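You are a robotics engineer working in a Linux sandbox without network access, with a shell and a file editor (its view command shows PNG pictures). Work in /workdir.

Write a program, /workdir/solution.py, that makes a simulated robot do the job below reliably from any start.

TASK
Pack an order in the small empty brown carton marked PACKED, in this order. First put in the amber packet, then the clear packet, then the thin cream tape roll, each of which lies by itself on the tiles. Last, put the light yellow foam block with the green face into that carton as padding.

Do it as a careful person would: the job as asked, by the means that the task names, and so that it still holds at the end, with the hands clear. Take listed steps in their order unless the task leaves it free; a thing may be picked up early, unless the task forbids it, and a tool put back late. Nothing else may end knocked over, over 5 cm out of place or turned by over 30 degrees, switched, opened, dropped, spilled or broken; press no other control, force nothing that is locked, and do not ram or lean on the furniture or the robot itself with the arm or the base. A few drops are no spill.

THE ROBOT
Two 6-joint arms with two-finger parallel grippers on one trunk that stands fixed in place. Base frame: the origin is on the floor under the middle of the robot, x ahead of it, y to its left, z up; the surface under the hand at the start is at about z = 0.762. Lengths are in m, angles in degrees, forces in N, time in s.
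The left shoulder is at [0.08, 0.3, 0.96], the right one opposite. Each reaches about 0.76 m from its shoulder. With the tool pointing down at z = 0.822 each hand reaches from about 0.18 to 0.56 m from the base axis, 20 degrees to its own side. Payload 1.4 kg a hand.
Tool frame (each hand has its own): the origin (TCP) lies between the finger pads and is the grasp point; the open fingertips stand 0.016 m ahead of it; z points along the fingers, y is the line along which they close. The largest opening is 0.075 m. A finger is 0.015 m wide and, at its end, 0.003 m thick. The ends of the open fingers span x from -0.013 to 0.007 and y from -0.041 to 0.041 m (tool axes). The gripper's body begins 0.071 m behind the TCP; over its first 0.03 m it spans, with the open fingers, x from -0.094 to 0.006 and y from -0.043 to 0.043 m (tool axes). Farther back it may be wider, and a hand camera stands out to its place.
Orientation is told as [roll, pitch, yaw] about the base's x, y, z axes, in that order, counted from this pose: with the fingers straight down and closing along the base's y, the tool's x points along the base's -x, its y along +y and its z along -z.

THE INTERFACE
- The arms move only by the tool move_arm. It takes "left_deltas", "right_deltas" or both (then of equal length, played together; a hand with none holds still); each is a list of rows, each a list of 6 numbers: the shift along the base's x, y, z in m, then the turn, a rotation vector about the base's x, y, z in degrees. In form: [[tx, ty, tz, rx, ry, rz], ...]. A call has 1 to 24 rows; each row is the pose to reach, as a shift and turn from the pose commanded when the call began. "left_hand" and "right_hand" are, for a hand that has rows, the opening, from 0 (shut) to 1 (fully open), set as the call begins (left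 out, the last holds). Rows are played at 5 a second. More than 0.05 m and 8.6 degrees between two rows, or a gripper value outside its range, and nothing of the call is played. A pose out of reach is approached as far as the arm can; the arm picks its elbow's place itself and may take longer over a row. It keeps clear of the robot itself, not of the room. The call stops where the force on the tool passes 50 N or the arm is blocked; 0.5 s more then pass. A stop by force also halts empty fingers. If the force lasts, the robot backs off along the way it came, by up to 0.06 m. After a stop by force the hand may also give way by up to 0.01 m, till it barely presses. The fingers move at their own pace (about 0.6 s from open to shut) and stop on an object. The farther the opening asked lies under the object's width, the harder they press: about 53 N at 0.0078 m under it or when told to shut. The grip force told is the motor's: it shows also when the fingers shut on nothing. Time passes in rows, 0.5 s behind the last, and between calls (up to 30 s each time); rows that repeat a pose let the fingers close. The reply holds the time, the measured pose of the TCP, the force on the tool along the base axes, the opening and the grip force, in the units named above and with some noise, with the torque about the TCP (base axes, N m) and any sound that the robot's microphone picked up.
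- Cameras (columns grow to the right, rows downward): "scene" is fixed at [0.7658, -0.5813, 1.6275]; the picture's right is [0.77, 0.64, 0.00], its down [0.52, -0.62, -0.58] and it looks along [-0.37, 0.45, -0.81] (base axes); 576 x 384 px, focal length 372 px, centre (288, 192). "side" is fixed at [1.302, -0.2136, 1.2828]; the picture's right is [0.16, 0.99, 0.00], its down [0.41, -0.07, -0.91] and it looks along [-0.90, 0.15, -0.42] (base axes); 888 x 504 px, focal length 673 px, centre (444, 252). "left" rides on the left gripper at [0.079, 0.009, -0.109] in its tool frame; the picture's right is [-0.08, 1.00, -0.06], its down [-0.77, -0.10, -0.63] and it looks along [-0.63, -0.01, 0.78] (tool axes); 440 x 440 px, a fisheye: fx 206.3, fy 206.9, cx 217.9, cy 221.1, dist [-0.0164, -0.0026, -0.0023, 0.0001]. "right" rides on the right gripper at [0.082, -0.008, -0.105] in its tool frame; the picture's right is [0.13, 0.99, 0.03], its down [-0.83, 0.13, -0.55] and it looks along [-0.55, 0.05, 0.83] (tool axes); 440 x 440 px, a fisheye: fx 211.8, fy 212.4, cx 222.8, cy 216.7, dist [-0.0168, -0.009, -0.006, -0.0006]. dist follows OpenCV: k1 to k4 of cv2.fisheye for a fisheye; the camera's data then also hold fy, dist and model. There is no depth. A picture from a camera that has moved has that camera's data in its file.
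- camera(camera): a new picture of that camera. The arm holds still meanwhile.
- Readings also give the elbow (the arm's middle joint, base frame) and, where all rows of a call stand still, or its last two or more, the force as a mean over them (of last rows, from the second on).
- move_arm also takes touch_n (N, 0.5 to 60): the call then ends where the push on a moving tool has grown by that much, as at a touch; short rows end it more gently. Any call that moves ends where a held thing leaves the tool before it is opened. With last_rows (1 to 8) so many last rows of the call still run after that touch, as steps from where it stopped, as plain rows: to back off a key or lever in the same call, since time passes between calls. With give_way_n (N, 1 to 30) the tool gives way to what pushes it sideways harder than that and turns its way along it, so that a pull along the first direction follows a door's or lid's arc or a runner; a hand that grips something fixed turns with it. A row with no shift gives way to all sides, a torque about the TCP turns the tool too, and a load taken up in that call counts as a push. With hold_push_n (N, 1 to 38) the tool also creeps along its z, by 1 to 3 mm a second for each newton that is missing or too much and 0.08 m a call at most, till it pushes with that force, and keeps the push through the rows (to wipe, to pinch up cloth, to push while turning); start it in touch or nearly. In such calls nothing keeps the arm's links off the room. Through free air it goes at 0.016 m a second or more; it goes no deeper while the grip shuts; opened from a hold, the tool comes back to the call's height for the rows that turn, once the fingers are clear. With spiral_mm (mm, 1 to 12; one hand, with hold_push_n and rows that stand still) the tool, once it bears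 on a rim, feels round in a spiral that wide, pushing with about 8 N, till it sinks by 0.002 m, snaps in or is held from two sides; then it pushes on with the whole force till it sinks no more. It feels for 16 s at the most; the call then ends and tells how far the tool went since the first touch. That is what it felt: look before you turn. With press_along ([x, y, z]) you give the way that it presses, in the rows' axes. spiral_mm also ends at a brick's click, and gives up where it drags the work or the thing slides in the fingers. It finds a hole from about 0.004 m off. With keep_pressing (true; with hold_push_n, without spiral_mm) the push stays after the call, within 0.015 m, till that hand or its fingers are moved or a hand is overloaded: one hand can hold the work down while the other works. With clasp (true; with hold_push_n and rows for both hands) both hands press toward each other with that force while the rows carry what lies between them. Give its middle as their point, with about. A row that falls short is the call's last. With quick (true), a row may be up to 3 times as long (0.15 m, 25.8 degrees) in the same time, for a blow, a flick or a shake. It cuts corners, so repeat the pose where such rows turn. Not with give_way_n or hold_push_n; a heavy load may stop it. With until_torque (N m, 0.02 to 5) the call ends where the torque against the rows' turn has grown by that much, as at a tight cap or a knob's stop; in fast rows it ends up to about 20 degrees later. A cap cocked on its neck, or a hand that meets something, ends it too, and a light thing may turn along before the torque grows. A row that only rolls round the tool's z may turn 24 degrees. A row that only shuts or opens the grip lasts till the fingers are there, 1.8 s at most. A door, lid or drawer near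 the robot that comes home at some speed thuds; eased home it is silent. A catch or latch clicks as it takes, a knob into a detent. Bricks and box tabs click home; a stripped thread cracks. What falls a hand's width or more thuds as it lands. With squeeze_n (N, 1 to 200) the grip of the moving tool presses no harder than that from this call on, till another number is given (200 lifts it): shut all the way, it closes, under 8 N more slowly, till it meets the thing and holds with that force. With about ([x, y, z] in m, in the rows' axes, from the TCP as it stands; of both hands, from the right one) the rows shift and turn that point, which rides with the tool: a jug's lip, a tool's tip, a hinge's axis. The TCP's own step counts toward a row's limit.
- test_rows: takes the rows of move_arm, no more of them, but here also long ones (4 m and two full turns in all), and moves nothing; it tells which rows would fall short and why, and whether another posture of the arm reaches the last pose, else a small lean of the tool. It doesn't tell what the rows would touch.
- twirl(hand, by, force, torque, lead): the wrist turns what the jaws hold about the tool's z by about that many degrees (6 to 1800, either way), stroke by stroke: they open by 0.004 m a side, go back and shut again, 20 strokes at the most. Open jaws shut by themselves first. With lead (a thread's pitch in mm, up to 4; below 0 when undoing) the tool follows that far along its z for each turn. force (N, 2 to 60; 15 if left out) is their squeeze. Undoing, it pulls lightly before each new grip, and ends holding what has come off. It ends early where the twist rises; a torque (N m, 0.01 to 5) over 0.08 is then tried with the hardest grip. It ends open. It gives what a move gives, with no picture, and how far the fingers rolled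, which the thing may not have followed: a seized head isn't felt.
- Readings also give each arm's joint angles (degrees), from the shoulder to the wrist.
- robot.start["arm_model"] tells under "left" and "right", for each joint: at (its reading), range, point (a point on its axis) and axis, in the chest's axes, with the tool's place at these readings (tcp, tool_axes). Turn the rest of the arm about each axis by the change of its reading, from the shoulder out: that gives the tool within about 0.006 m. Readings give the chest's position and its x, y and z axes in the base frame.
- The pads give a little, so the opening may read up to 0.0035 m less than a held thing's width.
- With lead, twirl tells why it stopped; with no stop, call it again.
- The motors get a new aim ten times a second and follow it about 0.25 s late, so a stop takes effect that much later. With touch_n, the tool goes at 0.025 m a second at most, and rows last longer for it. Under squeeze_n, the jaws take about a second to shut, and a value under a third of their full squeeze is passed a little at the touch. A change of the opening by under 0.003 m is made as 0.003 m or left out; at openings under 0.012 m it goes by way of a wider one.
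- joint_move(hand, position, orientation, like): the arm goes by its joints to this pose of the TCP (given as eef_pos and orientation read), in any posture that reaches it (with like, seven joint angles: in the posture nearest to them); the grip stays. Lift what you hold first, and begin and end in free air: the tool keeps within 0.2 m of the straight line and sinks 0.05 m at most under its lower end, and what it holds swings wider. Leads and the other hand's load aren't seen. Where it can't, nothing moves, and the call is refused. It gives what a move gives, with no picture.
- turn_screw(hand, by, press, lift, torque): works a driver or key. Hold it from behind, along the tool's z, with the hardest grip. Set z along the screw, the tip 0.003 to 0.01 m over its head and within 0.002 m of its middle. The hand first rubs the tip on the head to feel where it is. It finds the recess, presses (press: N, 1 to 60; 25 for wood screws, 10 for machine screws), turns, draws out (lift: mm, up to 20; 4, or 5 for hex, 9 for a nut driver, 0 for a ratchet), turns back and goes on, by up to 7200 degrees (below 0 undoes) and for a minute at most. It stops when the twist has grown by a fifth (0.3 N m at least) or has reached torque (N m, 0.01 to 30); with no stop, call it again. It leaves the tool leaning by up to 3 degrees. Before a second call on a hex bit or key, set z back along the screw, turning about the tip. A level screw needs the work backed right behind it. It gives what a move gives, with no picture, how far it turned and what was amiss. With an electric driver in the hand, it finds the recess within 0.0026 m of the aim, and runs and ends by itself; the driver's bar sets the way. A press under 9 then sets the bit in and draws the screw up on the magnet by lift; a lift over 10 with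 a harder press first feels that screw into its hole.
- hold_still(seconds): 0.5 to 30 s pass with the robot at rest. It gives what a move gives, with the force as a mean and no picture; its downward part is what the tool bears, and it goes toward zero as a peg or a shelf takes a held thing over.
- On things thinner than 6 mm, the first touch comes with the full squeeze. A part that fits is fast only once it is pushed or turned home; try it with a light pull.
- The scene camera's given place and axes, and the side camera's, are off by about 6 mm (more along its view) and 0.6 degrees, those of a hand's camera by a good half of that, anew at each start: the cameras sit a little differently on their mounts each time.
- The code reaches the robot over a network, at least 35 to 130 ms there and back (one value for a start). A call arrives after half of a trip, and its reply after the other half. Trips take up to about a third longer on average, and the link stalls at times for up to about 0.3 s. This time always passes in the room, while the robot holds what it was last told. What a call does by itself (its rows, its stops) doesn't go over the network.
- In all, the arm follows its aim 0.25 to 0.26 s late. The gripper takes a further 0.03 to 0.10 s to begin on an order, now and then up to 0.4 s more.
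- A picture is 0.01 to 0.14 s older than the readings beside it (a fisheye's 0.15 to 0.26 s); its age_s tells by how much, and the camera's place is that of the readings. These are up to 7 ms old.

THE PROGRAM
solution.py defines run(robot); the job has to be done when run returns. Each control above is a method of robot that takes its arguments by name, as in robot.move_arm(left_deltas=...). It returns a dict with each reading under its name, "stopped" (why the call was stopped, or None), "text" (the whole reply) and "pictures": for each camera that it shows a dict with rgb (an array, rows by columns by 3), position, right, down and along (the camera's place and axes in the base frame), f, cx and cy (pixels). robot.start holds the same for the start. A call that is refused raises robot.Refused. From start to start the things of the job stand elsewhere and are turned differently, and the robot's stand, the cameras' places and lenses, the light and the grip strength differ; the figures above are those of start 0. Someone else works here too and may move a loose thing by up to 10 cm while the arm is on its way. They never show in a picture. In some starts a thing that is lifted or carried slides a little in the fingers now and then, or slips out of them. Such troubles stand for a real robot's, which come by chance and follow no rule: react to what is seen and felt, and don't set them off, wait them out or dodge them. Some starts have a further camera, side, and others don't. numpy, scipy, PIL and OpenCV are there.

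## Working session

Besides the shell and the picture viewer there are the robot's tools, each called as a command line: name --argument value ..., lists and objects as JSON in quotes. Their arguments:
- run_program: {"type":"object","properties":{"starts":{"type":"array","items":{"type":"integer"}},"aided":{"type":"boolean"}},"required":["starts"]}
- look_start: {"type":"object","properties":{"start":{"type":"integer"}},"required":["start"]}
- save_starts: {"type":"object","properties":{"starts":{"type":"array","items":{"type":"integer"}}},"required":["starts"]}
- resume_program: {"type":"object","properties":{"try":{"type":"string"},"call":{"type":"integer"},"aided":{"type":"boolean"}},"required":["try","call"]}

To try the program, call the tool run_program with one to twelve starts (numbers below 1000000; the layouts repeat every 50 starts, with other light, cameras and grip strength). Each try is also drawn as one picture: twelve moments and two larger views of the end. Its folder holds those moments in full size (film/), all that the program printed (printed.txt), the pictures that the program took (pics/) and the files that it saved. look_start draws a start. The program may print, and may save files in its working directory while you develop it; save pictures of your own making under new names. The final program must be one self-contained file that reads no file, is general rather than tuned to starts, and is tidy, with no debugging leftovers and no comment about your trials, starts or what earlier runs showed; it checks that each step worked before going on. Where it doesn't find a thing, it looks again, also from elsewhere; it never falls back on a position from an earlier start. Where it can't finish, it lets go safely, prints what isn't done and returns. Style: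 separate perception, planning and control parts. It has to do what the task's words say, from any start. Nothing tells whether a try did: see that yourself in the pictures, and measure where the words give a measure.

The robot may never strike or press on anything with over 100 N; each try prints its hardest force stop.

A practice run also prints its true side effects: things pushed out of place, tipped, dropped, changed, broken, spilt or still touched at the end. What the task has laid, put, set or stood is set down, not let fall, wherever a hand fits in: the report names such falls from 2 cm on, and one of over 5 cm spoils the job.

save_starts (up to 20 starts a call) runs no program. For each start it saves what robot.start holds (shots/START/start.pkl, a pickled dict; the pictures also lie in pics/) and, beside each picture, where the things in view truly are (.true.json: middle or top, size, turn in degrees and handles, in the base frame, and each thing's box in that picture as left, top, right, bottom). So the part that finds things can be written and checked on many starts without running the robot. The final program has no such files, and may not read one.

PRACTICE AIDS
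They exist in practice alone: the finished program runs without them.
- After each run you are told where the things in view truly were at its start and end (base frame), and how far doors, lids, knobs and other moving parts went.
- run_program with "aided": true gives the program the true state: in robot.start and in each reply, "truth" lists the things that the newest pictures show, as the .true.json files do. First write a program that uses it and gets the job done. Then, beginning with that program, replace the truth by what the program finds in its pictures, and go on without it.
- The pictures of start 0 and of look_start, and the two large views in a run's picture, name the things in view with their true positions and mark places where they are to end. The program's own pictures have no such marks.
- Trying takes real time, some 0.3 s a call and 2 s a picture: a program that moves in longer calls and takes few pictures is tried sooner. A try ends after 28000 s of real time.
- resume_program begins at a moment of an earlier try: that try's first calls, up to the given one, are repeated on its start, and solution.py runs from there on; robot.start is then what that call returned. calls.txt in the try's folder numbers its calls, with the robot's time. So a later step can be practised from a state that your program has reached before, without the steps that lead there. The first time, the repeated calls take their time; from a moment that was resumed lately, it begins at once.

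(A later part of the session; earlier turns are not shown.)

View /workdir/dev/m.png

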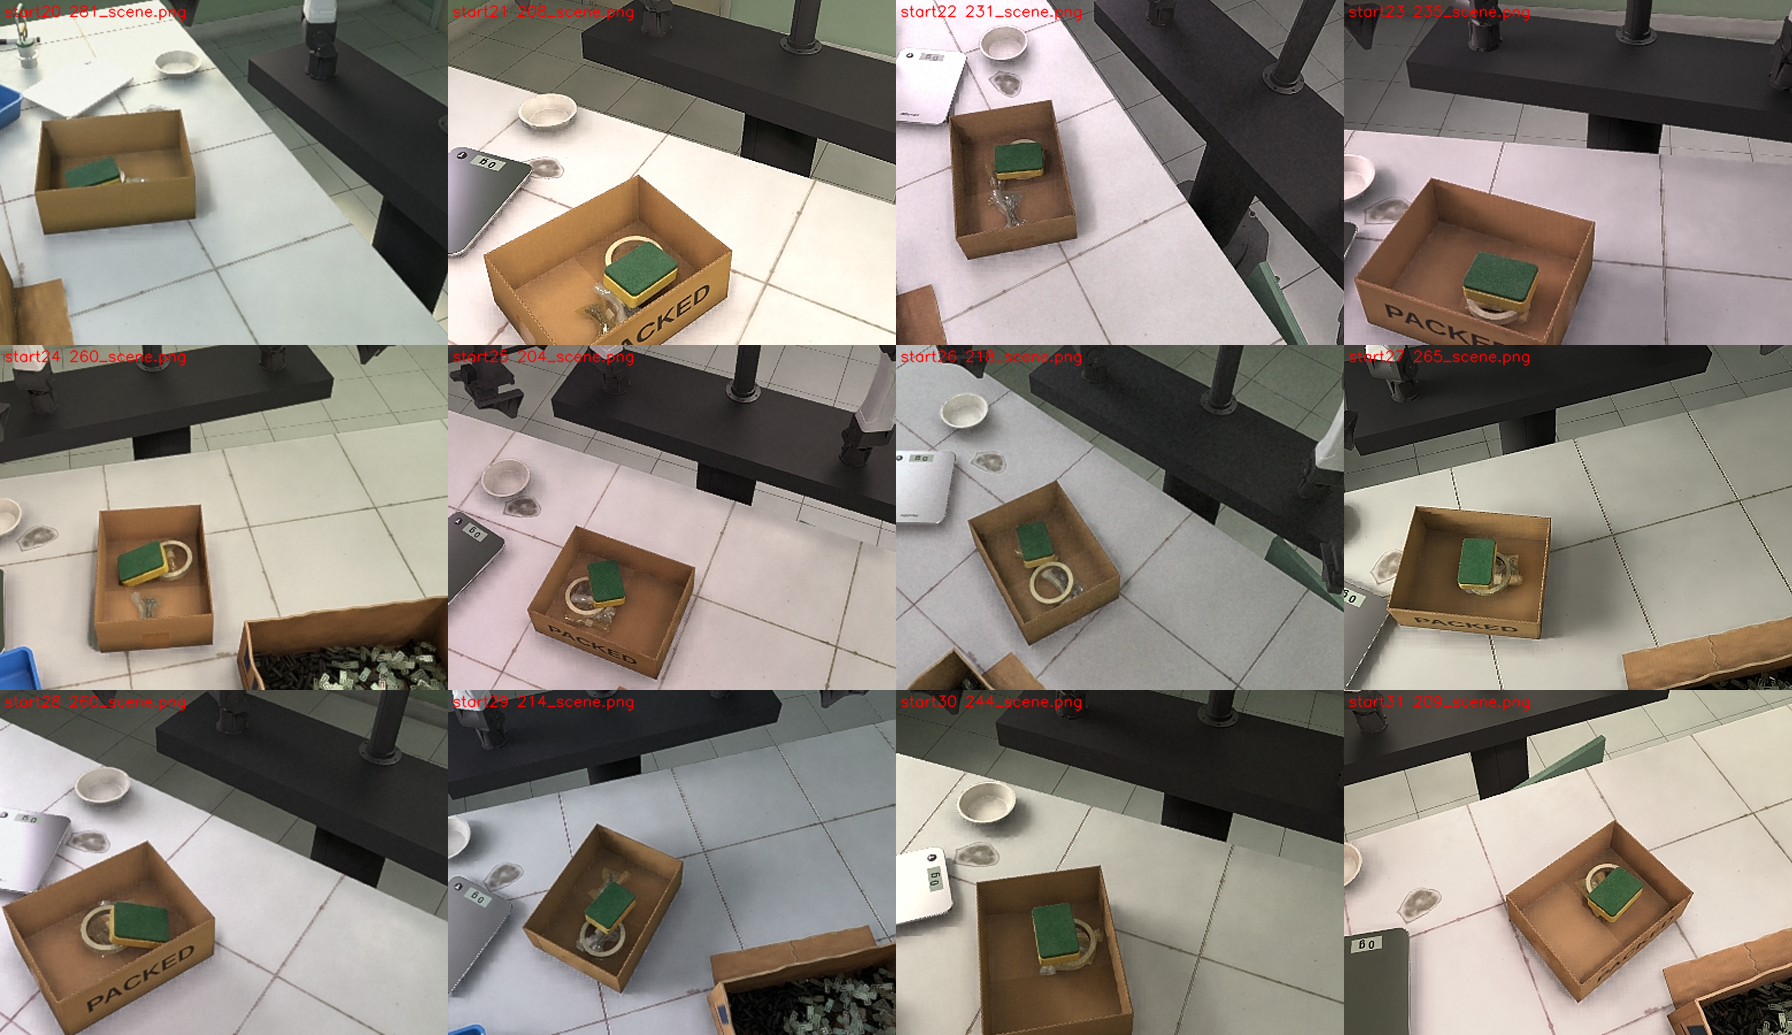

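View /workdir/runs/020_start21/film.png

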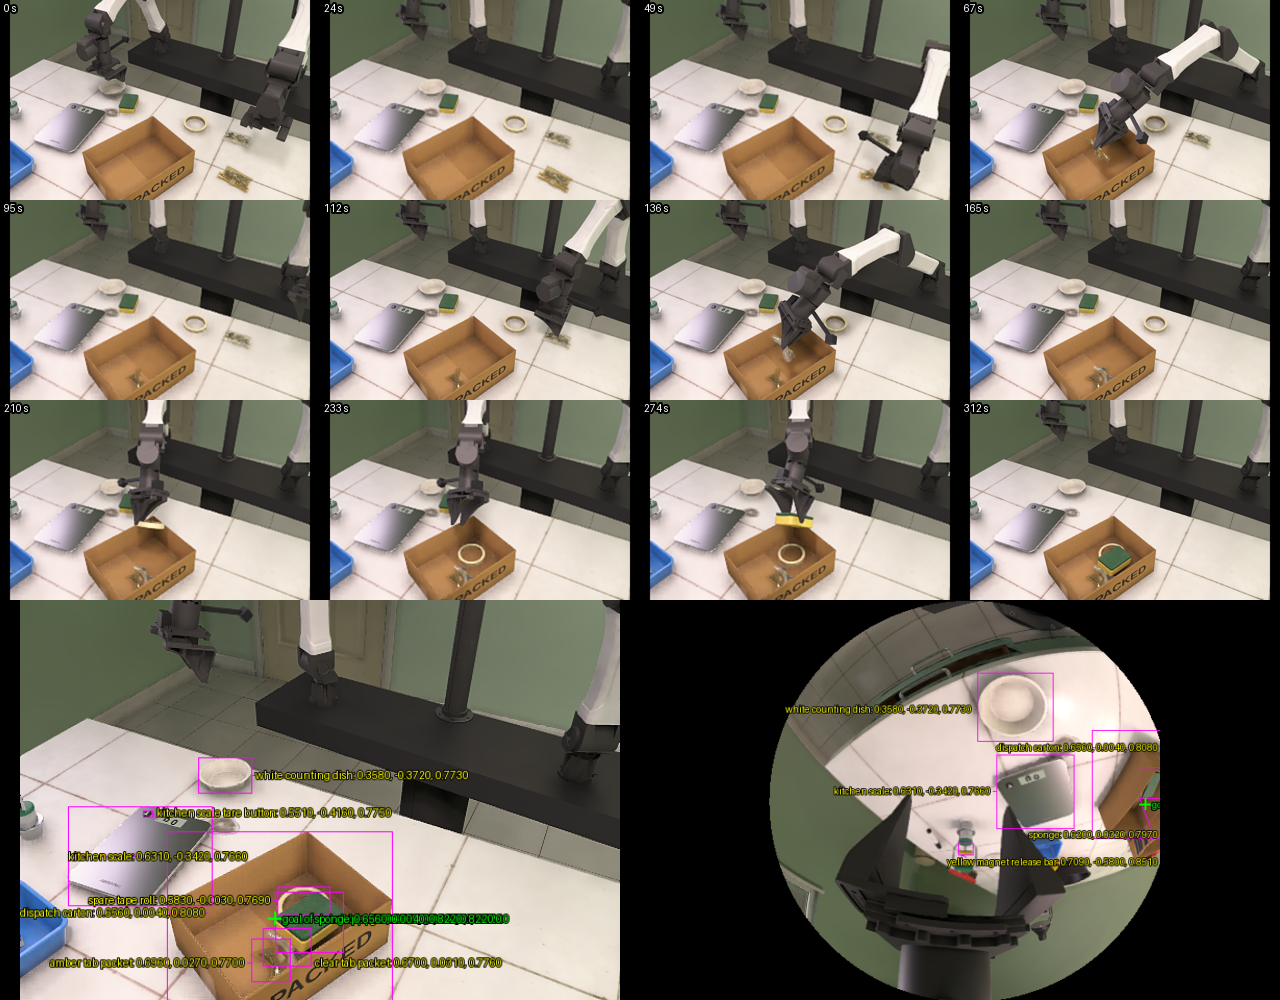

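run_program --starts '[32,33,34,35,36,37,38,39,40,41,42,43]'

```text
start 32: the program ran to its end; ended at 319 s after 181 calls; force stops 0; side effects: none; picture: runs/021_start32/film.png
truly, at the start (base frame, m): amber tab packet middle [0.569, 0.2, 0.775], turned -100.0 degrees; dispatch carton middle [0.638, -0.039, 0.817], turned 88.0 degrees; clear tab packet middle [0.393, 0.16, 0.775], turned -87.0 degrees; spare tape roll middle [0.382, -0.026, 0.774], turned -94.0 degrees; sponge middle [0.453, -0.229, 0.783]; white counting dish middle [0.362, -0.507, 0.783], turned -115.0 degrees; kitchen scale middle [0.62, -0.435, 0.776], turned -43.0 degrees; kitchen scale tare button middle [0.601, -0.539, 0.786], slid to -0.0 (shut 0.0, open 0.002); yellow magnet release bar middle [0.661, -0.638, 0.86], slid to -0.0 (shut 0.0, open 0.032); hand magnet middle [0.661, -0.638, 0.846], turned -34.0 degrees
truly, at the end (base frame, m): amber tab packet middle [0.654, -0.073, 0.776]; dispatch carton middle [0.629, -0.041, 0.817], turned 88.0 degrees; clear tab packet middle [0.651, -0.044, 0.783]; spare tape roll middle [0.627, -0.042, 0.791], turned -77.0 degrees; sponge middle [0.591, -0.066, 0.806], turned 171.0 degrees; white counting dish middle [0.362, -0.507, 0.783], turned -115.0 degrees; kitchen scale tare button middle [0.601, -0.539, 0.786], slid to -0.0 (shut 0.0, open 0.002); kitchen scale middle [0.62, -0.435, 0.776], turned -43.0 degrees
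truly, parts that move: kitchen scale tare button slides from 0 (shut) to 2 (open) mm: -0 at the start, -0 to -0 on the way, -0 at the end; yellow magnet release bar slides from 0 (shut) to 32 (open) mm: -0 at the start, -0 to -0 on the way, -0 at the end; carton flap turns from 0 (shut) to 80 (open) degrees: -0.1 at the start, -0.1 to -0.1 on the way, -0.1 at the end; right goods cupboard door turns from 0 (shut) to 100 (open) degrees: 13.6 at the start, 13.6 to 13.6 on the way, 13.6 at the end
The amber packet is in the carton.
The clear packet is in the carton.
The tape roll is in the carton.
The foam block is in the carton.

start 33: the program ran to its end; ended at 378 s after 223 calls; force stops 0; side effects: none; picture: runs/021_start33/film.png
truly, at the start (base frame, m): amber tab packet middle [0.549, 0.202, 0.778], turned -109.0 degrees; dispatch carton middle [0.616, -0.12, 0.82], turned -155.0 degrees; clear tab packet middle [0.397, 0.184, 0.778], turned -102.0 degrees; spare tape roll middle [0.365, 0.009, 0.777], turned -97.0 degrees; sponge middle [0.33, -0.128, 0.786]; white counting dish middle [0.349, -0.405, 0.786], turned -103.0 degrees; kitchen scale tare button middle [0.496, -0.444, 0.789], slid to -0.0 (shut 0.0, open 0.002); kitchen scale middle [0.591, -0.399, 0.779], turned -94.0 degrees; yellow magnet release bar middle [0.663, -0.596, 0.866], slid to -0.0 (shut 0.0, open 0.032); hand magnet middle [0.663, -0.596, 0.851], turned -83.0 degrees; steel tab middle [0.783, -0.485, 0.774], turned -114.0 degrees
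truly, at the end (base frame, m): amber tab packet middle [0.569, -0.171, 0.778]; dispatch carton middle [0.611, -0.111, 0.82], turned -154.0 degrees; clear tab packet middle [0.578, -0.161, 0.783]; spare tape roll middle [0.571, -0.162, 0.792], turned -85.0 degrees; sponge middle [0.578, -0.144, 0.814], turned -134.0 degrees; white counting dish middle [0.349, -0.405, 0.786], turned -103.0 degrees; kitchen scale tare button middle [0.496, -0.444, 0.789], slid to -0.0 (shut 0.0, open 0.002); kitchen scale middle [0.591, -0.399, 0.779], turned -94.0 degrees; yellow magnet release bar middle [0.663, -0.596, 0.866], slid to -0.0 (shut 0.0, open 0.032); hand magnet middle [0.663, -0.596, 0.851], turned -83.0 degrees
truly, parts that move: kitchen scale tare button slides from 0 (shut) to 2 (open) mm: -0 at the start, -0 to -0 on the way, -0 at the end; yellow magnet release bar slides from 0 (shut) to 32 (open) mm: -0 at the start, -0 to -0 on the way, -0 at the end; carton flap turns from 0 (shut) to 80 (open) degrees: -0.1 at the start, -0.1 to -0.1 on the way, -0.1 at the end; right goods cupboard door turns from 0 (shut) to 100 (open) degrees: 15.6 at the start, 15.6 to 15.6 on the way, 15.6 at the end
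The amber packet is in the carton.
The clear packet is in the carton.
The tape roll is in the carton.
The foam block is in the carton.

start 34: the program ran to its end; ended at 468 s after 276 calls; force stops 0; side effects: none; picture: runs/021_start34/film.png
truly, at the start (base frame, m): amber tab packet middle [0.635, 0.23, 0.772], turned -101.0 degrees; dispatch carton middle [0.685, -0.074, 0.814], turned -102.0 degrees; clear tab packet middle [0.478, 0.182, 0.772], turned -93.0 degrees; spare tape roll middle [0.431, 0.019, 0.771], turned -111.0 degrees; sponge middle [0.428, -0.219, 0.78]; white counting dish middle [0.404, -0.442, 0.78], turned -127.0 degrees; kitchen scale middle [0.648, -0.377, 0.773], turned -45.0 degrees; kitchen scale tare button middle [0.628, -0.469, 0.784], slid to -0.0 (shut 0.0, open 0.002); top right drawer middle [0.483, -0.583, 0.552], slid to 0.0 (shut 0.0, open 0.38)
truly, at the end (base frame, m): amber tab packet middle [0.699, -0.074, 0.773]; dispatch carton middle [0.684, -0.074, 0.814], turned -102.0 degrees; clear tab packet middle [0.7, -0.075, 0.784]; spare tape roll middle [0.65, -0.112, 0.784], turned -165.0 degrees; sponge middle [0.64, -0.09, 0.806], turned 172.0 degrees; white counting dish middle [0.404, -0.442, 0.78], turned -127.0 degrees; kitchen scale tare button middle [0.628, -0.469, 0.784], slid to -0.0 (shut 0.0, open 0.002); kitchen scale middle [0.648, -0.377, 0.773], turned -45.0 degrees
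truly, parts that move: kitchen scale tare button slides from 0 (shut) to 2 (open) mm: -0 at the start, -0 to -0 on the way, -0 at the end; top right drawer slides from 0 (shut) to 380 (open) mm: 0 at the start, 0 to 0 on the way, 0 at the end; carton flap turns from 0 (shut) to 80 (open) degrees: -0.1 at the start, -0.1 to -0.1 on the way, -0.1 at the end; right goods cupboard door turns from 0 (shut) to 100 (open) degrees: 16.2 at the start, 16.2 to 16.2 on the way, 16.2 at the end
Trying again: the amber packet slipped.
The amber packet is in the carton.
The clear packet is in the carton.
The tape roll is in the carton.
The foam block is in the carton.

start 35: the program ran to its end; ended at 405 s after 232 calls; force stops 0; side effects: none; picture: runs/021_start35/film.png
truly, at the start (base frame, m): amber tab packet middle [0.461, 0.148, 0.761], turned -72.0 degrees; dispatch carton middle [0.586, -0.146, 0.802], turned -57.0 degrees; clear tab packet middle [0.311, 0.127, 0.761], turned -79.0 degrees; spare tape roll middle [0.29, -0.062, 0.759], turned -92.0 degrees; sponge middle [0.331, -0.199, 0.769]; white counting dish middle [0.265, -0.436, 0.768], turned -50.0 degrees; kitchen scale middle [0.605, -0.501, 0.761], turned -83.0 degrees; kitchen scale tare button middle [0.532, -0.569, 0.772], slid to -0.0 (shut 0.0, open 0.002); carton flap middle [0.734, 0.18, 0.755], turned to -0.1 degrees (shut 0.0, open 80.0)
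truly, at the end (base frame, m): amber tab packet middle [0.597, -0.175, 0.76]; dispatch carton middle [0.586, -0.146, 0.802], turned -57.0 degrees; clear tab packet middle [0.602, -0.168, 0.765]; spare tape roll middle [0.617, -0.16, 0.771], turned -37.0 degrees; sponge middle [0.608, -0.173, 0.796], turned 128.0 degrees; white counting dish middle [0.265, -0.436, 0.768], turned -50.0 degrees; kitchen scale tare button middle [0.532, -0.569, 0.772], slid to -0.0 (shut 0.0, open 0.002); kitchen scale middle [0.605, -0.501, 0.761], turned -83.0 degrees
truly, parts that move: kitchen scale tare button slides from 0 (shut) to 2 (open) mm: -0 at the start, -0 to -0 on the way, -0 at the end; carton flap turns from 0 (shut) to 80 (open) degrees: -0.1 at the start, -0.1 to -0.1 on the way, -0.1 at the end
The amber packet is in the carton.
The clear packet is in the carton.
The tape roll is in the carton.
The foam block is in the carton.

start 36: the program ran to its end; ended at 331 s after 190 calls; force stops 0; side effects: none; picture: runs/021_start36/film.png
truly, at the start (base frame, m): amber tab packet middle [0.562, 0.255, 0.774], turned -71.0 degrees; dispatch carton middle [0.617, -0.01, 0.815], turned -65.0 degrees; clear tab packet middle [0.406, 0.209, 0.774], turned -99.0 degrees; spare tape roll middle [0.373, 0.033, 0.772], turned -69.0 degrees; sponge middle [0.389, -0.121, 0.782]; kitchen scale tare button middle [0.544, -0.298, 0.785], slid to -0.0 (shut 0.0, open 0.002); white counting dish middle [0.447, -0.442, 0.782], turned -127.0 degrees; kitchen scale middle [0.645, -0.333, 0.775], turned -139.0 degrees; top right drawer middle [0.458, -0.564, 0.554], slid to 0.0509 (shut 0.0, open 0.38); carton flap middle [0.819, 0.279, 0.767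], turned to -0.1 degrees (shut 0.0, open 80.0)
truly, at the end (base frame, m): amber tab packet middle [0.583, 0.038, 0.775]; dispatch carton middle [0.619, -0.011, 0.815], turned -65.0 degrees; clear tab packet middle [0.587, 0.033, 0.786]; spare tape roll middle [0.579, 0.004, 0.792], turned -146.0 degrees; sponge middle [0.568, 0.014, 0.817]; white counting dish middle [0.447, -0.442, 0.782], turned -127.0 degrees; kitchen scale tare button middle [0.544, -0.298, 0.785], slid to -0.0 (shut 0.0, open 0.002); kitchen scale middle [0.645, -0.333, 0.775], turned -139.0 degrees
truly, parts that move: kitchen scale tare button slides from 0 (shut) to 2 (open) mm: -0 at the start, -0 to -0 on the way, -0 at the end; top right drawer slides from 0 (shut) to 380 (open) mm: 50.9 at the start, 50.9 to 50.9 on the way, 50.9 at the end; carton flap turns from 0 (shut) to 80 (open) degrees: -0.1 at the start, -0.1 to -0.1 on the way, -0.1 at the end
The amber packet is in the carton.
Trying again: the clear packet isn't where it was.
The clear packet is in the carton.
The tape roll is in the carton.
The foam block is in the carton.

start 37: the program ran to its end; ended at 406 s after 232 calls; force stops 0; side effects: none; picture: runs/021_start37/film.png
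truly, at the start (base frame, m): amber tab packet middle [0.477, 0.209, 0.769], turned -68.0 degrees; dispatch carton middle [0.618, -0.059, 0.811], turned 162.0 degrees; clear tab packet middle [0.333, 0.182, 0.769], turned -67.0 degrees; spare tape roll middle [0.332, -0.004, 0.768], turned -94.0 degrees; sponge middle [0.333, -0.158, 0.777]; white counting dish middle [0.334, -0.432, 0.777], turned -85.0 degrees; kitchen scale middle [0.644, -0.445, 0.77], turned -31.0 degrees; kitchen scale tare button middle [0.649, -0.541, 0.78], slid to -0.0 (shut 0.0, open 0.002); carton flap middle [0.752, 0.252, 0.763], turned to -0.1 degrees (shut 0.0, open 80.0)
truly, at the end (base frame, m): amber tab packet middle [0.546, -0.072, 0.771]; dispatch carton middle [0.616, -0.074, 0.811], turned 163.0 degrees; clear tab packet middle [0.655, -0.105, 0.772]; spare tape roll middle [0.555, -0.087, 0.781], turned -142.0 degrees; sponge middle [0.557, -0.073, 0.807], turned -23.0 degrees; white counting dish middle [0.334, -0.432, 0.777], turned -85.0 degrees; kitchen scale middle [0.644, -0.445, 0.77], turned -31.0 degrees; kitchen scale tare button middle [0.649, -0.541, 0.78], slid to -0.0 (shut 0.0, open 0.002)
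truly, parts that move: kitchen scale tare button slides from 0 (shut) to 2 (open) mm: -0 at the start, -0 to -0 on the way, -0 at the end; carton flap turns from 0 (shut) to 80 (open) degrees: -0.1 at the start, -0.1 to -0.1 on the way, -0.1 at the end; yellow magnet release bar slides from 0 (shut) to 32 (open) mm: -0 at the start, -0 to -0 on the way, -0 at the end; right goods cupboard door turns from 0 (shut) to 100 (open) degrees: 0 at the start, 0 to 0 on the way, 0 at the end
The amber packet is in the carton.
The clear packet is in the carton.
The tape roll is in the carton.
The foam block is in the carton.

start 38: the program ran to its end; ended at 342 s after 191 calls; force stops 0; side effects: none; picture: runs/021_start38/film.png
truly, at the start (base frame, m): amber tab packet middle [0.503, 0.156, 0.771], turned -82.0 degrees; dispatch carton middle [0.496, -0.139, 0.813], turned 55.0 degrees; clear tab packet middle [0.347, 0.13, 0.771], turned -106.0 degrees; spare tape roll middle [0.303, -0.03, 0.77], turned -87.0 degrees; sponge middle [0.24, -0.167, 0.779]; white counting dish middle [0.285, -0.5, 0.779], turned -152.0 degrees; kitchen scale middle [0.538, -0.483, 0.772], turned -47.0 degrees; kitchen scale tare button middle [0.508, -0.581, 0.782], slid to -0.0 (shut 0.0, open 0.002); yellow magnet release bar middle [0.573, -0.667, 0.858], slid to -0.0 (shut 0.0, open 0.032); hand magnet middle [0.573, -0.667, 0.843], turned -81.0 degrees; carton flap middle [0.77, 0.123, 0.765], turned to -0.1 degrees (shut 0.0, open 80.0)
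truly, at the end (base frame, m): amber tab packet middle [0.531, -0.147, 0.772]; dispatch carton middle [0.495, -0.139, 0.813], turned 55.0 degrees; clear tab packet middle [0.521, -0.109, 0.773]; spare tape roll middle [0.513, -0.112, 0.783], turned 135.0 degrees; sponge middle [0.469, -0.177, 0.794], turned 60.0 degrees; white counting dish middle [0.285, -0.5, 0.779], turned -152.0 degrees; kitchen scale middle [0.538, -0.483, 0.772], turned -47.0 degrees; yellow magnet release bar middle [0.573, -0.667, 0.858], slid to -0.0 (shut 0.0, open 0.032); hand magnet middle [0.573, -0.667, 0.843], turned -81.0 degrees
truly, parts that move: kitchen scale tare button slides from 0 (shut) to 2 (open) mm: -0 at the start, -0 to -0 on the way, -0 at the end; yellow magnet release bar slides from 0 (shut) to 32 (open) mm: -0 at the start, -0 to -0 on the way, -0 at the end; carton flap turns from 0 (shut) to 80 (open) degrees: -0.1 at the start, -0.1 to -0.1 on the way, -0.1 at the end
The amber packet is in the carton.
The clear packet is in the carton.
The tape roll is in the carton.
The foam block is in the carton.

start 39: the program ran to its end; ended at 399 s after 227 calls; force stops 0; side effects: none; picture: runs/021_start39/film.png
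truly, at the start (base frame, m): amber tab packet middle [0.513, 0.206, 0.767], turned -106.0 degrees; dispatch carton middle [0.648, -0.092, 0.809], turned -7.0 degrees; clear tab packet middle [0.367, 0.175, 0.767], turned -78.0 degrees; spare tape roll middle [0.332, 0.008, 0.766], turned -103.0 degrees; sponge middle [0.349, -0.149, 0.775]; kitchen scale tare button middle [0.483, -0.434, 0.778], slid to -0.0 (shut 0.0, open 0.002); white counting dish middle [0.375, -0.455, 0.775], turned -132.0 degrees; kitchen scale middle [0.576, -0.408, 0.768], turned -107.0 degrees; yellow magnet release bar middle [0.598, -0.62, 0.852], slid to -0.0 (shut 0.0, open 0.032); hand magnet middle [0.598, -0.62, 0.838], turned -82.0 degrees; carton flap middle [0.795, 0.197, 0.761], turned to -0.1 degrees (shut 0.0, open 80.0)
truly, at the end (base frame, m): amber tab packet middle [0.575, -0.099, 0.768]; dispatch carton middle [0.648, -0.092, 0.809], turned -7.0 degrees; clear tab packet middle [0.599, -0.089, 0.774]; spare tape roll middle [0.588, -0.116, 0.782], turned -81.0 degrees; sponge middle [0.584, -0.095, 0.807]; white counting dish middle [0.375, -0.455, 0.775], turned -132.0 degrees; kitchen scale tare button middle [0.483, -0.434, 0.778], slid to -0.0 (shut 0.0, open 0.002); kitchen scale middle [0.576, -0.408, 0.768], turned -107.0 degrees; yellow magnet release bar middle [0.598, -0.62, 0.852], slid to -0.0 (shut 0.0, open 0.032); hand magnet middle [0.598, -0.62, 0.838], turned -82.0 degrees
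truly, parts that move: kitchen scale tare button slides from 0 (shut) to 2 (open) mm: -0 at the start, -0 to -0 on the way, -0 at the end; yellow magnet release bar slides from 0 (shut) to 32 (open) mm: -0 at the start, -0 to -0 on the way, -0 at the end; carton flap turns from 0 (shut) to 80 (open) degrees: -0.1 at the start, -0.1 to -0.1 on the way, -0.1 at the end
The amber packet is in the carton.
The clear packet is in the carton.
The tape roll is in the carton.
The foam block is in the carton.

start 40: the program ran to its end; ended at 322 s after 182 calls; force stops 0; side effects: none; picture: runs/021_start40/film.png
truly, at the start (base frame, m): amber tab packet middle [0.48, 0.241, 0.772], turned -91.0 degrees; dispatch carton middle [0.596, -0.021, 0.813], turned -157.0 degrees; clear tab packet middle [0.316, 0.173, 0.772], turned -80.0 degrees; spare tape roll middle [0.335, 0.01, 0.77], turned -80.0 degrees; sponge middle [0.291, -0.222, 0.779]; white counting dish middle [0.366, -0.479, 0.779], turned -125.0 degrees; kitchen scale middle [0.632, -0.371, 0.772], turned -53.0 degrees; kitchen scale tare button middle [0.594, -0.47, 0.782], slid to -0.0 (shut 0.0, open 0.002); carton flap middle [0.741, 0.278, 0.765], turned to -0.1 degrees (shut 0.0, open 80.0); steel tab middle [0.828, 0.346, 0.776], turned -43.0 degrees
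truly, at the end (base frame, m): amber tab packet middle [0.569, -0.001, 0.773]; dispatch carton middle [0.587, -0.026, 0.813], turned -157.0 degrees; clear tab packet middle [0.533, -0.024, 0.773]; spare tape roll middle [0.518, -0.023, 0.781], turned -26.0 degrees; sponge middle [0.539, -0.029, 0.806], turned -166.0 degrees; white counting dish middle [0.366, -0.479, 0.779], turned -125.0 degrees; kitchen scale tare button middle [0.594, -0.47, 0.782], slid to -0.0 (shut 0.0, open 0.002); kitchen scale middle [0.632, -0.371, 0.772], turned -53.0 degrees
truly, parts that move: kitchen scale tare button slides from 0 (shut) to 2 (open) mm: -0 at the start, -0 to -0 on the way, -0 at the end; carton flap turns from 0 (shut) to 80 (open) degrees: -0.1 at the start, -0.1 to -0.1 on the way, -0.1 at the end
Trying again: the amber packet isn't where it was.
The amber packet is in the carton.
The clear packet is in the carton.
The tape roll is in the carton.
The foam block is in the carton.

start 41: the program ran to its end; ended at 401 s after 241 calls; force stops 0; side effects: none; picture: runs/021_start41/film.png
truly, at the start (base frame, m): amber tab packet middle [0.58, 0.151, 0.774], turned -95.0 degrees; dispatch carton middle [0.681, -0.157, 0.815], turned 96.0 degrees; clear tab packet middle [0.394, 0.119, 0.774], turned -92.0 degrees; spare tape roll middle [0.367, -0.05, 0.772], turned -98.0 degrees; sponge middle [0.344, -0.216, 0.782]; white counting dish middle [0.388, -0.473, 0.781], turned -111.0 degrees; kitchen scale tare button middle [0.507, -0.545, 0.785], slid to -0.0 (shut 0.0, open 0.002); kitchen scale middle [0.592, -0.49, 0.775], turned -89.0 degrees; yellow magnet release bar middle [0.638, -0.665, 0.86], slid to -0.0 (shut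 0.0, open 0.032); hand magnet middle [0.638, -0.665, 0.845], turned -51.0 degrees
truly, at the end (base frame, m): amber tab packet middle [0.674, -0.154, 0.774]; dispatch carton middle [0.681, -0.157, 0.815], turned 96.0 degrees; clear tab packet middle [0.706, -0.147, 0.78]; spare tape roll middle [0.67, -0.22, 0.787], turned -68.0 degrees; sponge middle [0.669, -0.129, 0.803], turned -161.0 degrees; white counting dish middle [0.388, -0.473, 0.781], turned -111.0 degrees; kitchen scale tare button middle [0.507, -0.545, 0.785], slid to -0.0 (shut 0.0, open 0.002); kitchen scale middle [0.592, -0.49, 0.775], turned -89.0 degrees; yellow magnet release bar middle [0.638, -0.665, 0.86], slid to -0.0 (shut 0.0, open 0.032)
truly, parts that move: kitchen scale tare button slides from 0 (shut) to 2 (open) mm: -0 at the start, -0 to -0 on the way, -0 at the end; yellow magnet release bar slides from 0 (shut) to 32 (open) mm: -0 at the start, -0 to -0 on the way, -0 at the end; carton flap turns from 0 (shut) to 80 (open) degrees: -0.1 at the start, -0.1 to -0.1 on the way, -0.1 at the end; right goods cupboard door turns from 0 (shut) to 100 (open) degrees: 0 at the start, 0 to 0 on the way, 0 at the end
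Trying again: the amber packet isn't where it was.
The amber packet is in the carton.
The clear packet is in the carton.
The tape roll is in the carton.
The foam block is in the carton.

start 42: the program ran to its end; ended at 387 s after 231 calls; force stops 0; side effects: none; picture: runs/021_start42/film.png
truly, at the start (base frame, m): amber tab packet middle [0.54, 0.071, 0.761], turned -109.0 degrees; dispatch carton middle [0.579, -0.192, 0.803], turned 139.0 degrees; clear tab packet middle [0.374, 0.061, 0.761], turned -99.0 degrees; spare tape roll middle [0.357, -0.115, 0.76], turned -102.0 degrees; sponge middle [0.325, -0.357, 0.769]; white counting dish middle [0.331, -0.498, 0.769], turned -55.0 degrees; kitchen scale middle [0.547, -0.541, 0.761], turned -96.0 degrees; kitchen scale tare button middle [0.45, -0.585, 0.77], slid to -0.0 (shut 0.0, open 0.002)
truly, at the end (base frame, m): amber tab packet middle [0.606, -0.244, 0.763]; dispatch carton middle [0.579, -0.192, 0.803], turned 139.0 degrees; clear tab packet middle [0.504, -0.176, 0.762]; spare tape roll middle [0.574, -0.197, 0.773], turned -81.0 degrees; sponge middle [0.552, -0.172, 0.793], turned 139.0 degrees; white counting dish middle [0.331, -0.498, 0.769], turned -55.0 degrees; kitchen scale tare button middle [0.45, -0.585, 0.77], slid to -0.0 (shut 0.0, open 0.002); kitchen scale middle [0.547, -0.541, 0.761], turned -96.0 degrees
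truly, parts that move: kitchen scale tare button slides from 0 (shut) to 2 (open) mm: -0 at the start, -0 to -0 on the way, -0 at the end; carton flap turns from 0 (shut) to 80 (open) degrees: -0.1 at the start, -0.1 to -0.1 on the way, -0.1 at the end
The amber packet is in the carton.
The clear packet is in the carton.
The tape roll is in the carton.
The foam block is in the carton.

start 43: the program ran to its end; ended at 382 s after 228 calls; force stops 0; side effects: none; picture: runs/021_start43/film.png
truly, at the start (base frame, m): amber tab packet middle [0.551, 0.15, 0.773], turned -110.0 degrees; dispatch carton middle [0.623, -0.124, 0.814], turned -17.0 degrees; clear tab packet middle [0.384, 0.101, 0.773], turned -104.0 degrees; spare tape roll middle [0.349, -0.041, 0.771], turned -97.0 degrees; sponge middle [0.405, -0.271, 0.78]; white counting dish middle [0.303, -0.421, 0.78], turned -102.0 degrees; kitchen scale middle [0.544, -0.524, 0.773], turned -70.0 degrees; kitchen scale tare button middle [0.481, -0.604, 0.783], slid to -0.0 (shut 0.0, open 0.002)
truly, at the end (base frame, m): amber tab packet middle [0.549, -0.129, 0.773]; dispatch carton middle [0.619, -0.137, 0.814], turned -17.0 degrees; clear tab packet middle [0.561, -0.093, 0.774]; spare tape roll middle [0.567, -0.11, 0.783], turned 135.0 degrees; sponge middle [0.582, -0.117, 0.805], turned 157.0 degrees; white counting dish middle [0.303, -0.421, 0.78], turned -102.0 degrees; kitchen scale tare button middle [0.481, -0.604, 0.783], slid to -0.0 (shut 0.0, open 0.002); kitchen scale middle [0.544, -0.524, 0.773], turned -70.0 degrees
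truly, parts that move: kitchen scale tare button slides from 0 (shut) to 2 (open) mm: -0 at the start, -0 to -0 on the way, -0 at the end; carton flap turns from 0 (shut) to 80 (open) degrees: -0.1 at the start, -0.1 to -0.1 on the way, -0.1 at the end; right goods cupboard door turns from 0 (shut) to 100 (open) degrees: 10.4 at the start, 10.4 to 10.4 on the way, 10.4 at the end; yellow magnet release bar slides from 0 (shut) to 32 (open) mm: -0 at the start, -0 to -0 on the way, -0 at the end
The amber packet is in the carton.
The clear packet is in the carton.
The tape roll is in the carton.
The foam block is in the carton.
```

run_program --starts '[44,45,46,47,48,49]'

```text
start 44: the program ran to its end; ended at 385 s after 223 calls; force stops 0; side effects: none; picture: runs/022_start44/film.png
truly, at the start (base frame, m): amber tab packet middle [0.523, 0.088, 0.765], turned -97.0 degrees; dispatch carton middle [0.611, -0.228, 0.807], turned -63.0 degrees; clear tab packet middle [0.37, 0.082, 0.765], turned -76.0 degrees; spare tape roll middle [0.334, -0.102, 0.764], turned -94.0 degrees; sponge middle [0.333, -0.332, 0.773]; white counting dish middle [0.268, -0.493, 0.772], turned -78.0 degrees; kitchen scale middle [0.567, -0.508, 0.765], turned -89.0 degrees; kitchen scale tare button middle [0.484, -0.564, 0.775], slid to -0.0 (shut 0.0, open 0.002)
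truly, at the end (base frame, m): amber tab packet middle [0.556, -0.196, 0.768]; dispatch carton middle [0.611, -0.227, 0.807], turned -63.0 degrees; clear tab packet middle [0.6, -0.284, 0.767]; spare tape roll middle [0.6, -0.255, 0.777], turned -53.0 degrees; sponge middle [0.613, -0.226, 0.798]; white counting dish middle [0.268, -0.493, 0.772], turned -78.0 degrees; kitchen scale tare button middle [0.484, -0.564, 0.775], slid to -0.0 (shut 0.0, open 0.002); kitchen scale middle [0.567, -0.508, 0.765], turned -89.0 degrees
truly, parts that move: kitchen scale tare button slides from 0 (shut) to 2 (open) mm: -0 at the start, -0 to -0 on the way, -0 at the end; carton flap turns from 0 (shut) to 80 (open) degrees: -0.1 at the start, -0.1 to -0.1 on the way, -0.1 at the end; right goods cupboard door turns from 0 (shut) to 100 (open) degrees: 0 at the start, 0 to 0 on the way, 0 at the end
The amber packet is in the carton.
The clear packet is in the carton.
Trying again: the tape roll isn't where it was.
The tape roll is in the carton.
The foam block is in the carton.

start 45: the program ran to its end; ended at 362 s after 199 calls; force stops 0; side effects: none; picture: runs/022_start45/film.png
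truly, at the start (base frame, m): amber tab packet middle [0.498, 0.249, 0.762], turned -93.0 degrees; dispatch carton middle [0.558, -0.014, 0.803], turned 3.0 degrees; clear tab packet middle [0.345, 0.2, 0.762], turned -70.0 degrees; spare tape roll middle [0.341, 0.031, 0.76], turned -77.0 degrees; sponge middle [0.316, -0.095, 0.77]; white counting dish middle [0.38, -0.454, 0.77], turned -110.0 degrees; kitchen scale tare button middle [0.611, -0.437, 0.772], slid to -0.0 (shut 0.0, open 0.002); kitchen scale middle [0.65, -0.343, 0.762], turned -55.0 degrees; carton flap middle [0.77, 0.294, 0.756], turned to -0.1 degrees (shut 0.0, open 80.0); yellow magnet release bar middle [0.724, -0.528, 0.847], slid to -0.0 (shut 0.0, open 0.032); hand magnet middle [0.724, -0.528, 0.832], turned -42.0 degrees
truly, at the end (base frame, m): amber tab packet middle [0.564, -0.001, 0.762]; dispatch carton middle [0.558, -0.014, 0.803], turned 3.0 degrees; clear tab packet middle [0.55, 0.014, 0.765]; spare tape roll middle [0.544, 0.009, 0.772], turned -111.0 degrees; sponge middle [0.545, -0.029, 0.795], turned -80.0 degrees; white counting dish middle [0.38, -0.454, 0.77], turned -110.0 degrees; kitchen scale tare button middle [0.611, -0.437, 0.772], slid to -0.0 (shut 0.0, open 0.002); kitchen scale middle [0.65, -0.343, 0.762], turned -55.0 degrees
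truly, parts that move: kitchen scale tare button slides from 0 (shut) to 2 (open) mm: -0 at the start, -0 to -0 on the way, -0 at the end; carton flap turns from 0 (shut) to 80 (open) degrees: -0.1 at the start, -0.1 to -0.1 on the way, -0.1 at the end; yellow magnet release bar slides from 0 (shut) to 32 (open) mm: -0 at the start, -0 to -0 on the way, -0 at the end; right goods cupboard door turns from 0 (shut) to 100 (open) degrees: 0 at the start, 0 to 0 on the way, 0 at the end
Trying again: the amber packet isn't where it was.
The amber packet is in the carton.
The clear packet is in the carton.
The tape roll is in the carton.
The foam block is in the carton.

start 46: the program ran to its end; ended at 329 s after 178 calls; force stops 0; side effects: none; picture: runs/022_start46/film.png
truly, at the start (base frame, m): amber tab packet middle [0.516, 0.182, 0.777], turned -74.0 degrees; dispatch carton middle [0.61, -0.045, 0.819], turned -26.0 degrees; clear tab packet middle [0.354, 0.136, 0.777], turned -99.0 degrees; spare tape roll middle [0.35, -0.033, 0.776], turned -93.0 degrees; sponge middle [0.261, -0.18, 0.785]; kitchen scale tare button middle [0.495, -0.429, 0.788], slid to -0.0 (shut 0.0, open 0.002); white counting dish middle [0.376, -0.462, 0.785], turned -97.0 degrees; kitchen scale middle [0.601, -0.416, 0.778], turned -113.0 degrees; carton flap middle [0.794, 0.192, 0.771], turned to -0.1 degrees (shut 0.0, open 80.0); yellow magnet release bar middle [0.673, -0.631, 0.865], slid to -0.0 (shut 0.0, open 0.032); hand magnet middle [0.673, -0.631, 0.85], turned -33.0 degrees
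truly, at the end (base frame, m): amber tab packet middle [0.634, -0.021, 0.78]; dispatch carton middle [0.609, -0.045, 0.819], turned -26.0 degrees; clear tab packet middle [0.57, -0.005, 0.78]; spare tape roll middle [0.589, -0.071, 0.787], turned -72.0 degrees; sponge middle [0.607, -0.063, 0.812], turned -102.0 degrees; white counting dish middle [0.376, -0.462, 0.785], turned -97.0 degrees; kitchen scale tare button middle [0.495, -0.429, 0.788], slid to -0.0 (shut 0.0, open 0.002); kitchen scale middle [0.601, -0.416, 0.778], turned -113.0 degrees; yellow magnet release bar middle [0.673, -0.631, 0.865], slid to -0.0 (shut 0.0, open 0.032)
truly, parts that move: kitchen scale tare button slides from 0 (shut) to 2 (open) mm: -0 at the start, -0 to -0 on the way, -0 at the end; carton flap turns from 0 (shut) to 80 (open) degrees: -0.1 at the start, -0.1 to -0.1 on the way, -0.1 at the end; yellow magnet release bar slides from 0 (shut) to 32 (open) mm: -0 at the start, -0 to -0 on the way, -0 at the end; right goods cupboard door turns from 0 (shut) to 100 (open) degrees: 6.2 at the start, 6.2 to 6.2 on the way, 6.2 at the end
The amber packet is in the carton.
The clear packet is in the carton.
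The tape roll is in the carton.
The foam block is in the carton.

start 47: the program ran to its end; ended at 314 s after 178 calls; force stops 0; side effects: none; picture: runs/022_start47/film.png
truly, at the start (base frame, m): amber tab packet middle [0.522, 0.146, 0.762], turned -99.0 degrees; dispatch carton middle [0.596, -0.108, 0.804], turned -78.0 degrees; clear tab packet middle [0.367, 0.129, 0.762], turned -91.0 degrees; spare tape roll middle [0.33, -0.032, 0.761], turned -109.0 degrees; sponge middle [0.341, -0.169, 0.77]; white counting dish middle [0.345, -0.444, 0.77], turned -55.0 degrees; kitchen scale middle [0.548, -0.535, 0.764], turned -55.0 degrees; kitchen scale tare button middle [0.513, -0.626, 0.774], slid to -0.0 (shut 0.0, open 0.002); carton flap middle [0.791, 0.149, 0.756], turned to -0.1 degrees (shut 0.0, open 80.0)
truly, at the end (base frame, m): amber tab packet middle [0.575, -0.054, 0.765]; dispatch carton middle [0.595, -0.108, 0.804], turned -78.0 degrees; clear tab packet middle [0.571, -0.16, 0.764]; spare tape roll middle [0.558, -0.077, 0.772], turned 60.0 degrees; sponge middle [0.578, -0.101, 0.794], turned 20.0 degrees; white counting dish middle [0.345, -0.444, 0.77], turned -55.0 degrees; kitchen scale middle [0.548, -0.535, 0.764], turned -55.0 degrees; kitchen scale tare button middle [0.513, -0.626, 0.774], slid to -0.0 (shut 0.0, open 0.002)
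truly, parts that move: kitchen scale tare button slides from 0 (shut) to 2 (open) mm: -0 at the start, -0 to -0 on the way, -0 at the end; carton flap turns from 0 (shut) to 80 (open) degrees: -0.1 at the start, -0.1 to -0.1 on the way, -0.1 at the end
The amber packet is in the carton.
The clear packet is in the carton.
The tape roll is in the carton.
The foam block is in the carton.

start 48: the program ran to its end; ended at 409 s after 238 calls; force stops 0; side effects: none; picture: runs/022_start48/film.png
truly, at the start (base frame, m): amber tab packet middle [0.562, 0.135, 0.764], turned -102.0 degrees; dispatch carton middle [0.623, -0.17, 0.806], turned -10.0 degrees; clear tab packet middle [0.399, 0.101, 0.764], turned -100.0 degrees; spare tape roll middle [0.387, -0.078, 0.763], turned -77.0 degrees; sponge middle [0.4, -0.219, 0.772]; white counting dish middle [0.363, -0.469, 0.772], turned -43.0 degrees; kitchen scale tare button middle [0.495, -0.546, 0.774], slid to -0.0 (shut 0.0, open 0.002); kitchen scale middle [0.591, -0.502, 0.764], turned -98.0 degrees
truly, at the end (base frame, m): amber tab packet middle [0.54, -0.161, 0.765]; dispatch carton middle [0.623, -0.17, 0.806], turned -10.0 degrees; clear tab packet middle [0.552, -0.152, 0.77]; spare tape roll middle [0.622, -0.132, 0.771], turned 81.0 degrees; sponge middle [0.569, -0.199, 0.788], turned 165.0 degrees; white counting dish middle [0.363, -0.469, 0.772], turned -43.0 degrees; kitchen scale tare button middle [0.495, -0.546, 0.774], slid to -0.0 (shut 0.0, open 0.002); kitchen scale middle [0.591, -0.502, 0.764], turned -98.0 degrees
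truly, parts that move: kitchen scale tare button slides from 0 (shut) to 2 (open) mm: -0 at the start, -0 to -0 on the way, -0 at the end; carton flap turns from 0 (shut) to 80 (open) degrees: -0.1 at the start, -0.1 to -0.1 on the way, -0.1 at the end; right goods cupboard door turns from 0 (shut) to 100 (open) degrees: 0 at the start, 0 to 0 on the way, 0 at the end
Trying again: the amber packet isn't where it was.
The amber packet is in the carton.
The clear packet is in the carton.
The tape roll is in the carton.
The foam block is in the carton.

start 49: the program ran to its end; ended at 318 s after 182 calls; force stops 0; side effects: none; picture: runs/022_start49/film.png
truly, at the start (base frame, m): amber tab packet middle [0.475, 0.193, 0.767], turned -107.0 degrees; dispatch carton middle [0.573, -0.094, 0.809], turned 123.0 degrees; clear tab packet middle [0.328, 0.171, 0.767], turned -99.0 degrees; spare tape roll middle [0.311, -0.004, 0.766], turned -78.0 degrees; sponge middle [0.344, -0.261, 0.775]; white counting dish middle [0.288, -0.392, 0.775], turned -110.0 degrees; kitchen scale tare button middle [0.436, -0.502, 0.777], slid to -0.0 (shut 0.0, open 0.002); kitchen scale middle [0.526, -0.459, 0.767], turned -98.0 degrees; carton flap middle [0.751, 0.208, 0.761], turned to -0.1 degrees (shut 0.0, open 80.0); yellow magnet release bar middle [0.685, -0.643, 0.855], slid to -0.0 (shut 0.0, open 0.032); blue tub middle [0.794, -0.48, 0.786], turned -74.0 degrees
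truly, at the end (base frame, m): amber tab packet middle [0.549, -0.047, 0.77]; dispatch carton middle [0.573, -0.095, 0.809], turned 123.0 degrees; clear tab packet middle [0.565, -0.146, 0.77]; spare tape roll middle [0.587, -0.079, 0.779], turned 43.0 degrees; sponge middle [0.58, -0.047, 0.8], turned -63.0 degrees; white counting dish middle [0.288, -0.392, 0.775], turned -110.0 degrees; kitchen scale tare button middle [0.436, -0.502, 0.777], slid to -0.0 (shut 0.0, open 0.002); kitchen scale middle [0.526, -0.459, 0.767], turned -98.0 degrees; yellow magnet release bar middle [0.685, -0.643, 0.855], slid to -0.0 (shut 0.0, open 0.032)
truly, parts that move: kitchen scale tare button slides from 0 (shut) to 2 (open) mm: -0 at the start, -0 to -0 on the way, -0 at the end; carton flap turns from 0 (shut) to 80 (open) degrees: -0.1 at the start, -0.1 to -0.1 on the way, -0.1 at the end; yellow magnet release bar slides from 0 (shut) to 32 (open) mm: -0 at the start, -0 to -0 on the way, -0 at the end
The amber packet is in the carton.
The clear packet is in the carton.
The tape roll is in the carton.
The foam block is in the carton.
```

View /workdir/runs/021_start34/film.png

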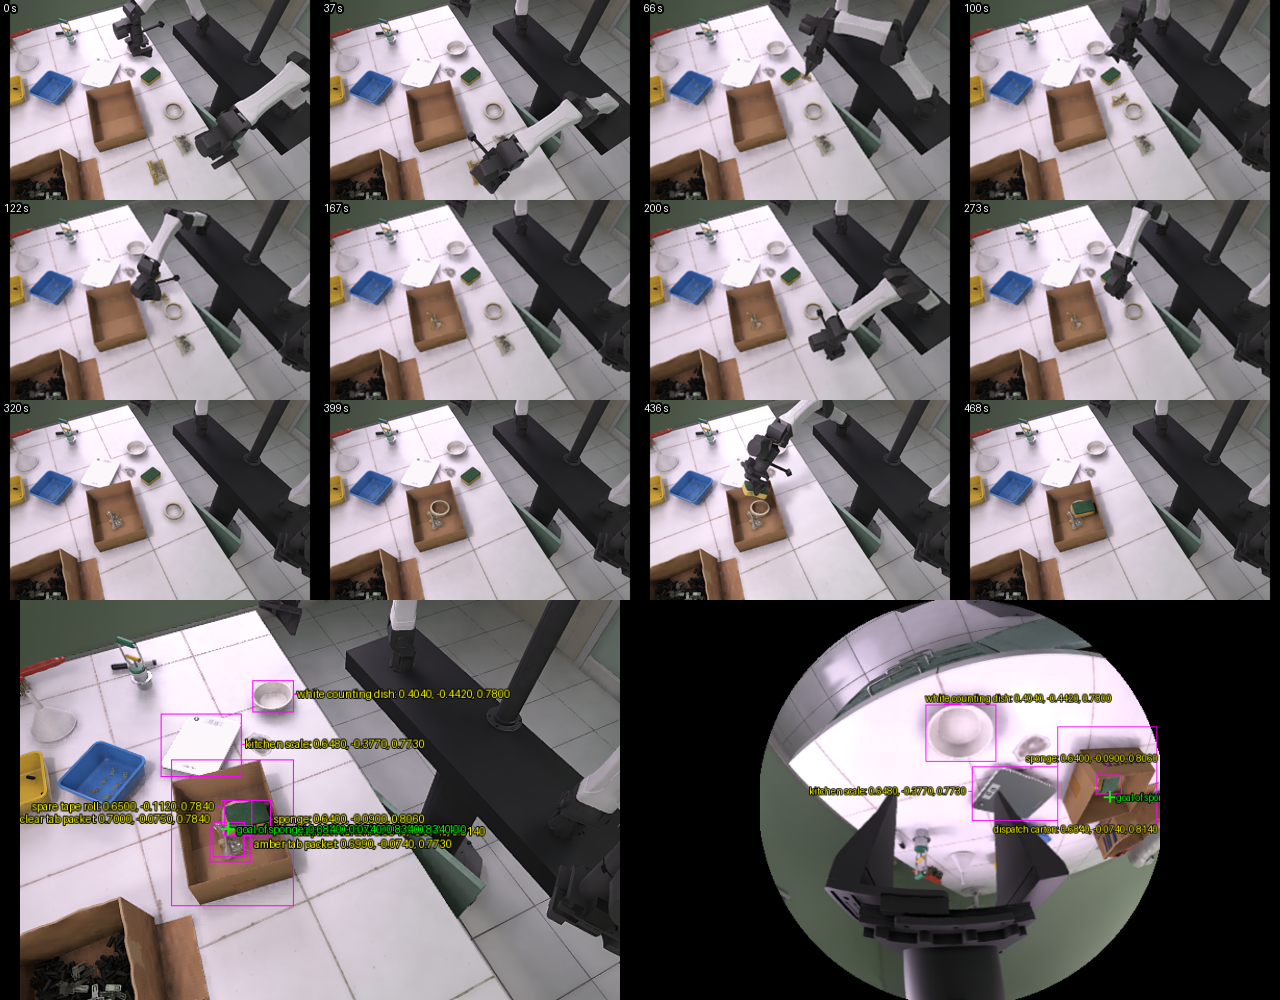

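```bash
cd /workdir; sed -n 20,75p runs/021_start34/calls.txt | cut -c1-170; ls runs/021_start34/pics | grep png | head -45 | tr '\n' ' '
```

```text
20 40.4 s move_arm
21 41.4 s move_arm
22 42.5 s move_arm
23 43.5 s move_arm
24 44.5 s move_arm
25 45.5 s move_arm
26 46.3 s move_arm
27 46.4 s camera
28 53.0 s move_arm
29 54.0 s move_arm
30 55.9 s move_arm
31 61.1 s move_arm
32 66.2 s move_arm
33 69.2 s move_arm
34 69.3 s camera
35 72.3 s move_arm
36 73.3 s move_arm
37 74.4 s move_arm
38 75.4 s move_arm
39 77.2 s move_arm
40 78.2 s move_arm
41 78.3 s camera
42 80.2 s move_arm
43 81.1 s move_arm
44 81.2 s camera
45 86.4 s move_arm
46 89.4 s move_arm
47 89.5 s camera
48 89.6 s camera
49 99.9 s move_arm
50 100.0 s camera
51 104.1 s move_arm
52 104.2 s camera
53 105.8 s move_arm
54 105.9 s camera
55 106.5 s camera
56 108.2 s move_arm
57 109.3 s move_arm
58 110.4 s move_arm
59 111.4 s move_arm
60 112.4 s move_arm
61 113.4 s move_arm
62 114.5 s move_arm
63 115.3 s move_arm
64 115.4 s camera
65 121.8 s move_arm
66 122.8 s move_arm
67 124.6 s move_arm
68 130.2 s move_arm
69 130.3 s camera
70 131.9 s move_arm
71 132.0 s camera
72 138.1 s move_arm
73 139.1 s move_arm
74 140.1 s move_arm
75 141.1 s move_arm
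000_left.png 000_right.png 000_scene.png 000_side.png 004_scene.png 005_side.png 006_left.png 007_right.png 010_right.png 014_left.png 018_left.png 020_left.png 021_scene.png 032_left.png 042_scene.png 050_left.png 054_left.png 058_scene.png 059_side.png 062_right.png 064_right.png 067_right.png 068_scene.png 078_right.png 085_right.png 087_scene.png 108_right.png 111_right.png 115_scene.png 116_side.png 118_left.png 121_left.png 123_left.png 124_scene.png 133_left.png 142_scene.png 158_left.png 161_left.png 166_right.png 168_right.png 170_right.png 171_scene.png 180_right.png 187_right.png 189_scene.png 
```

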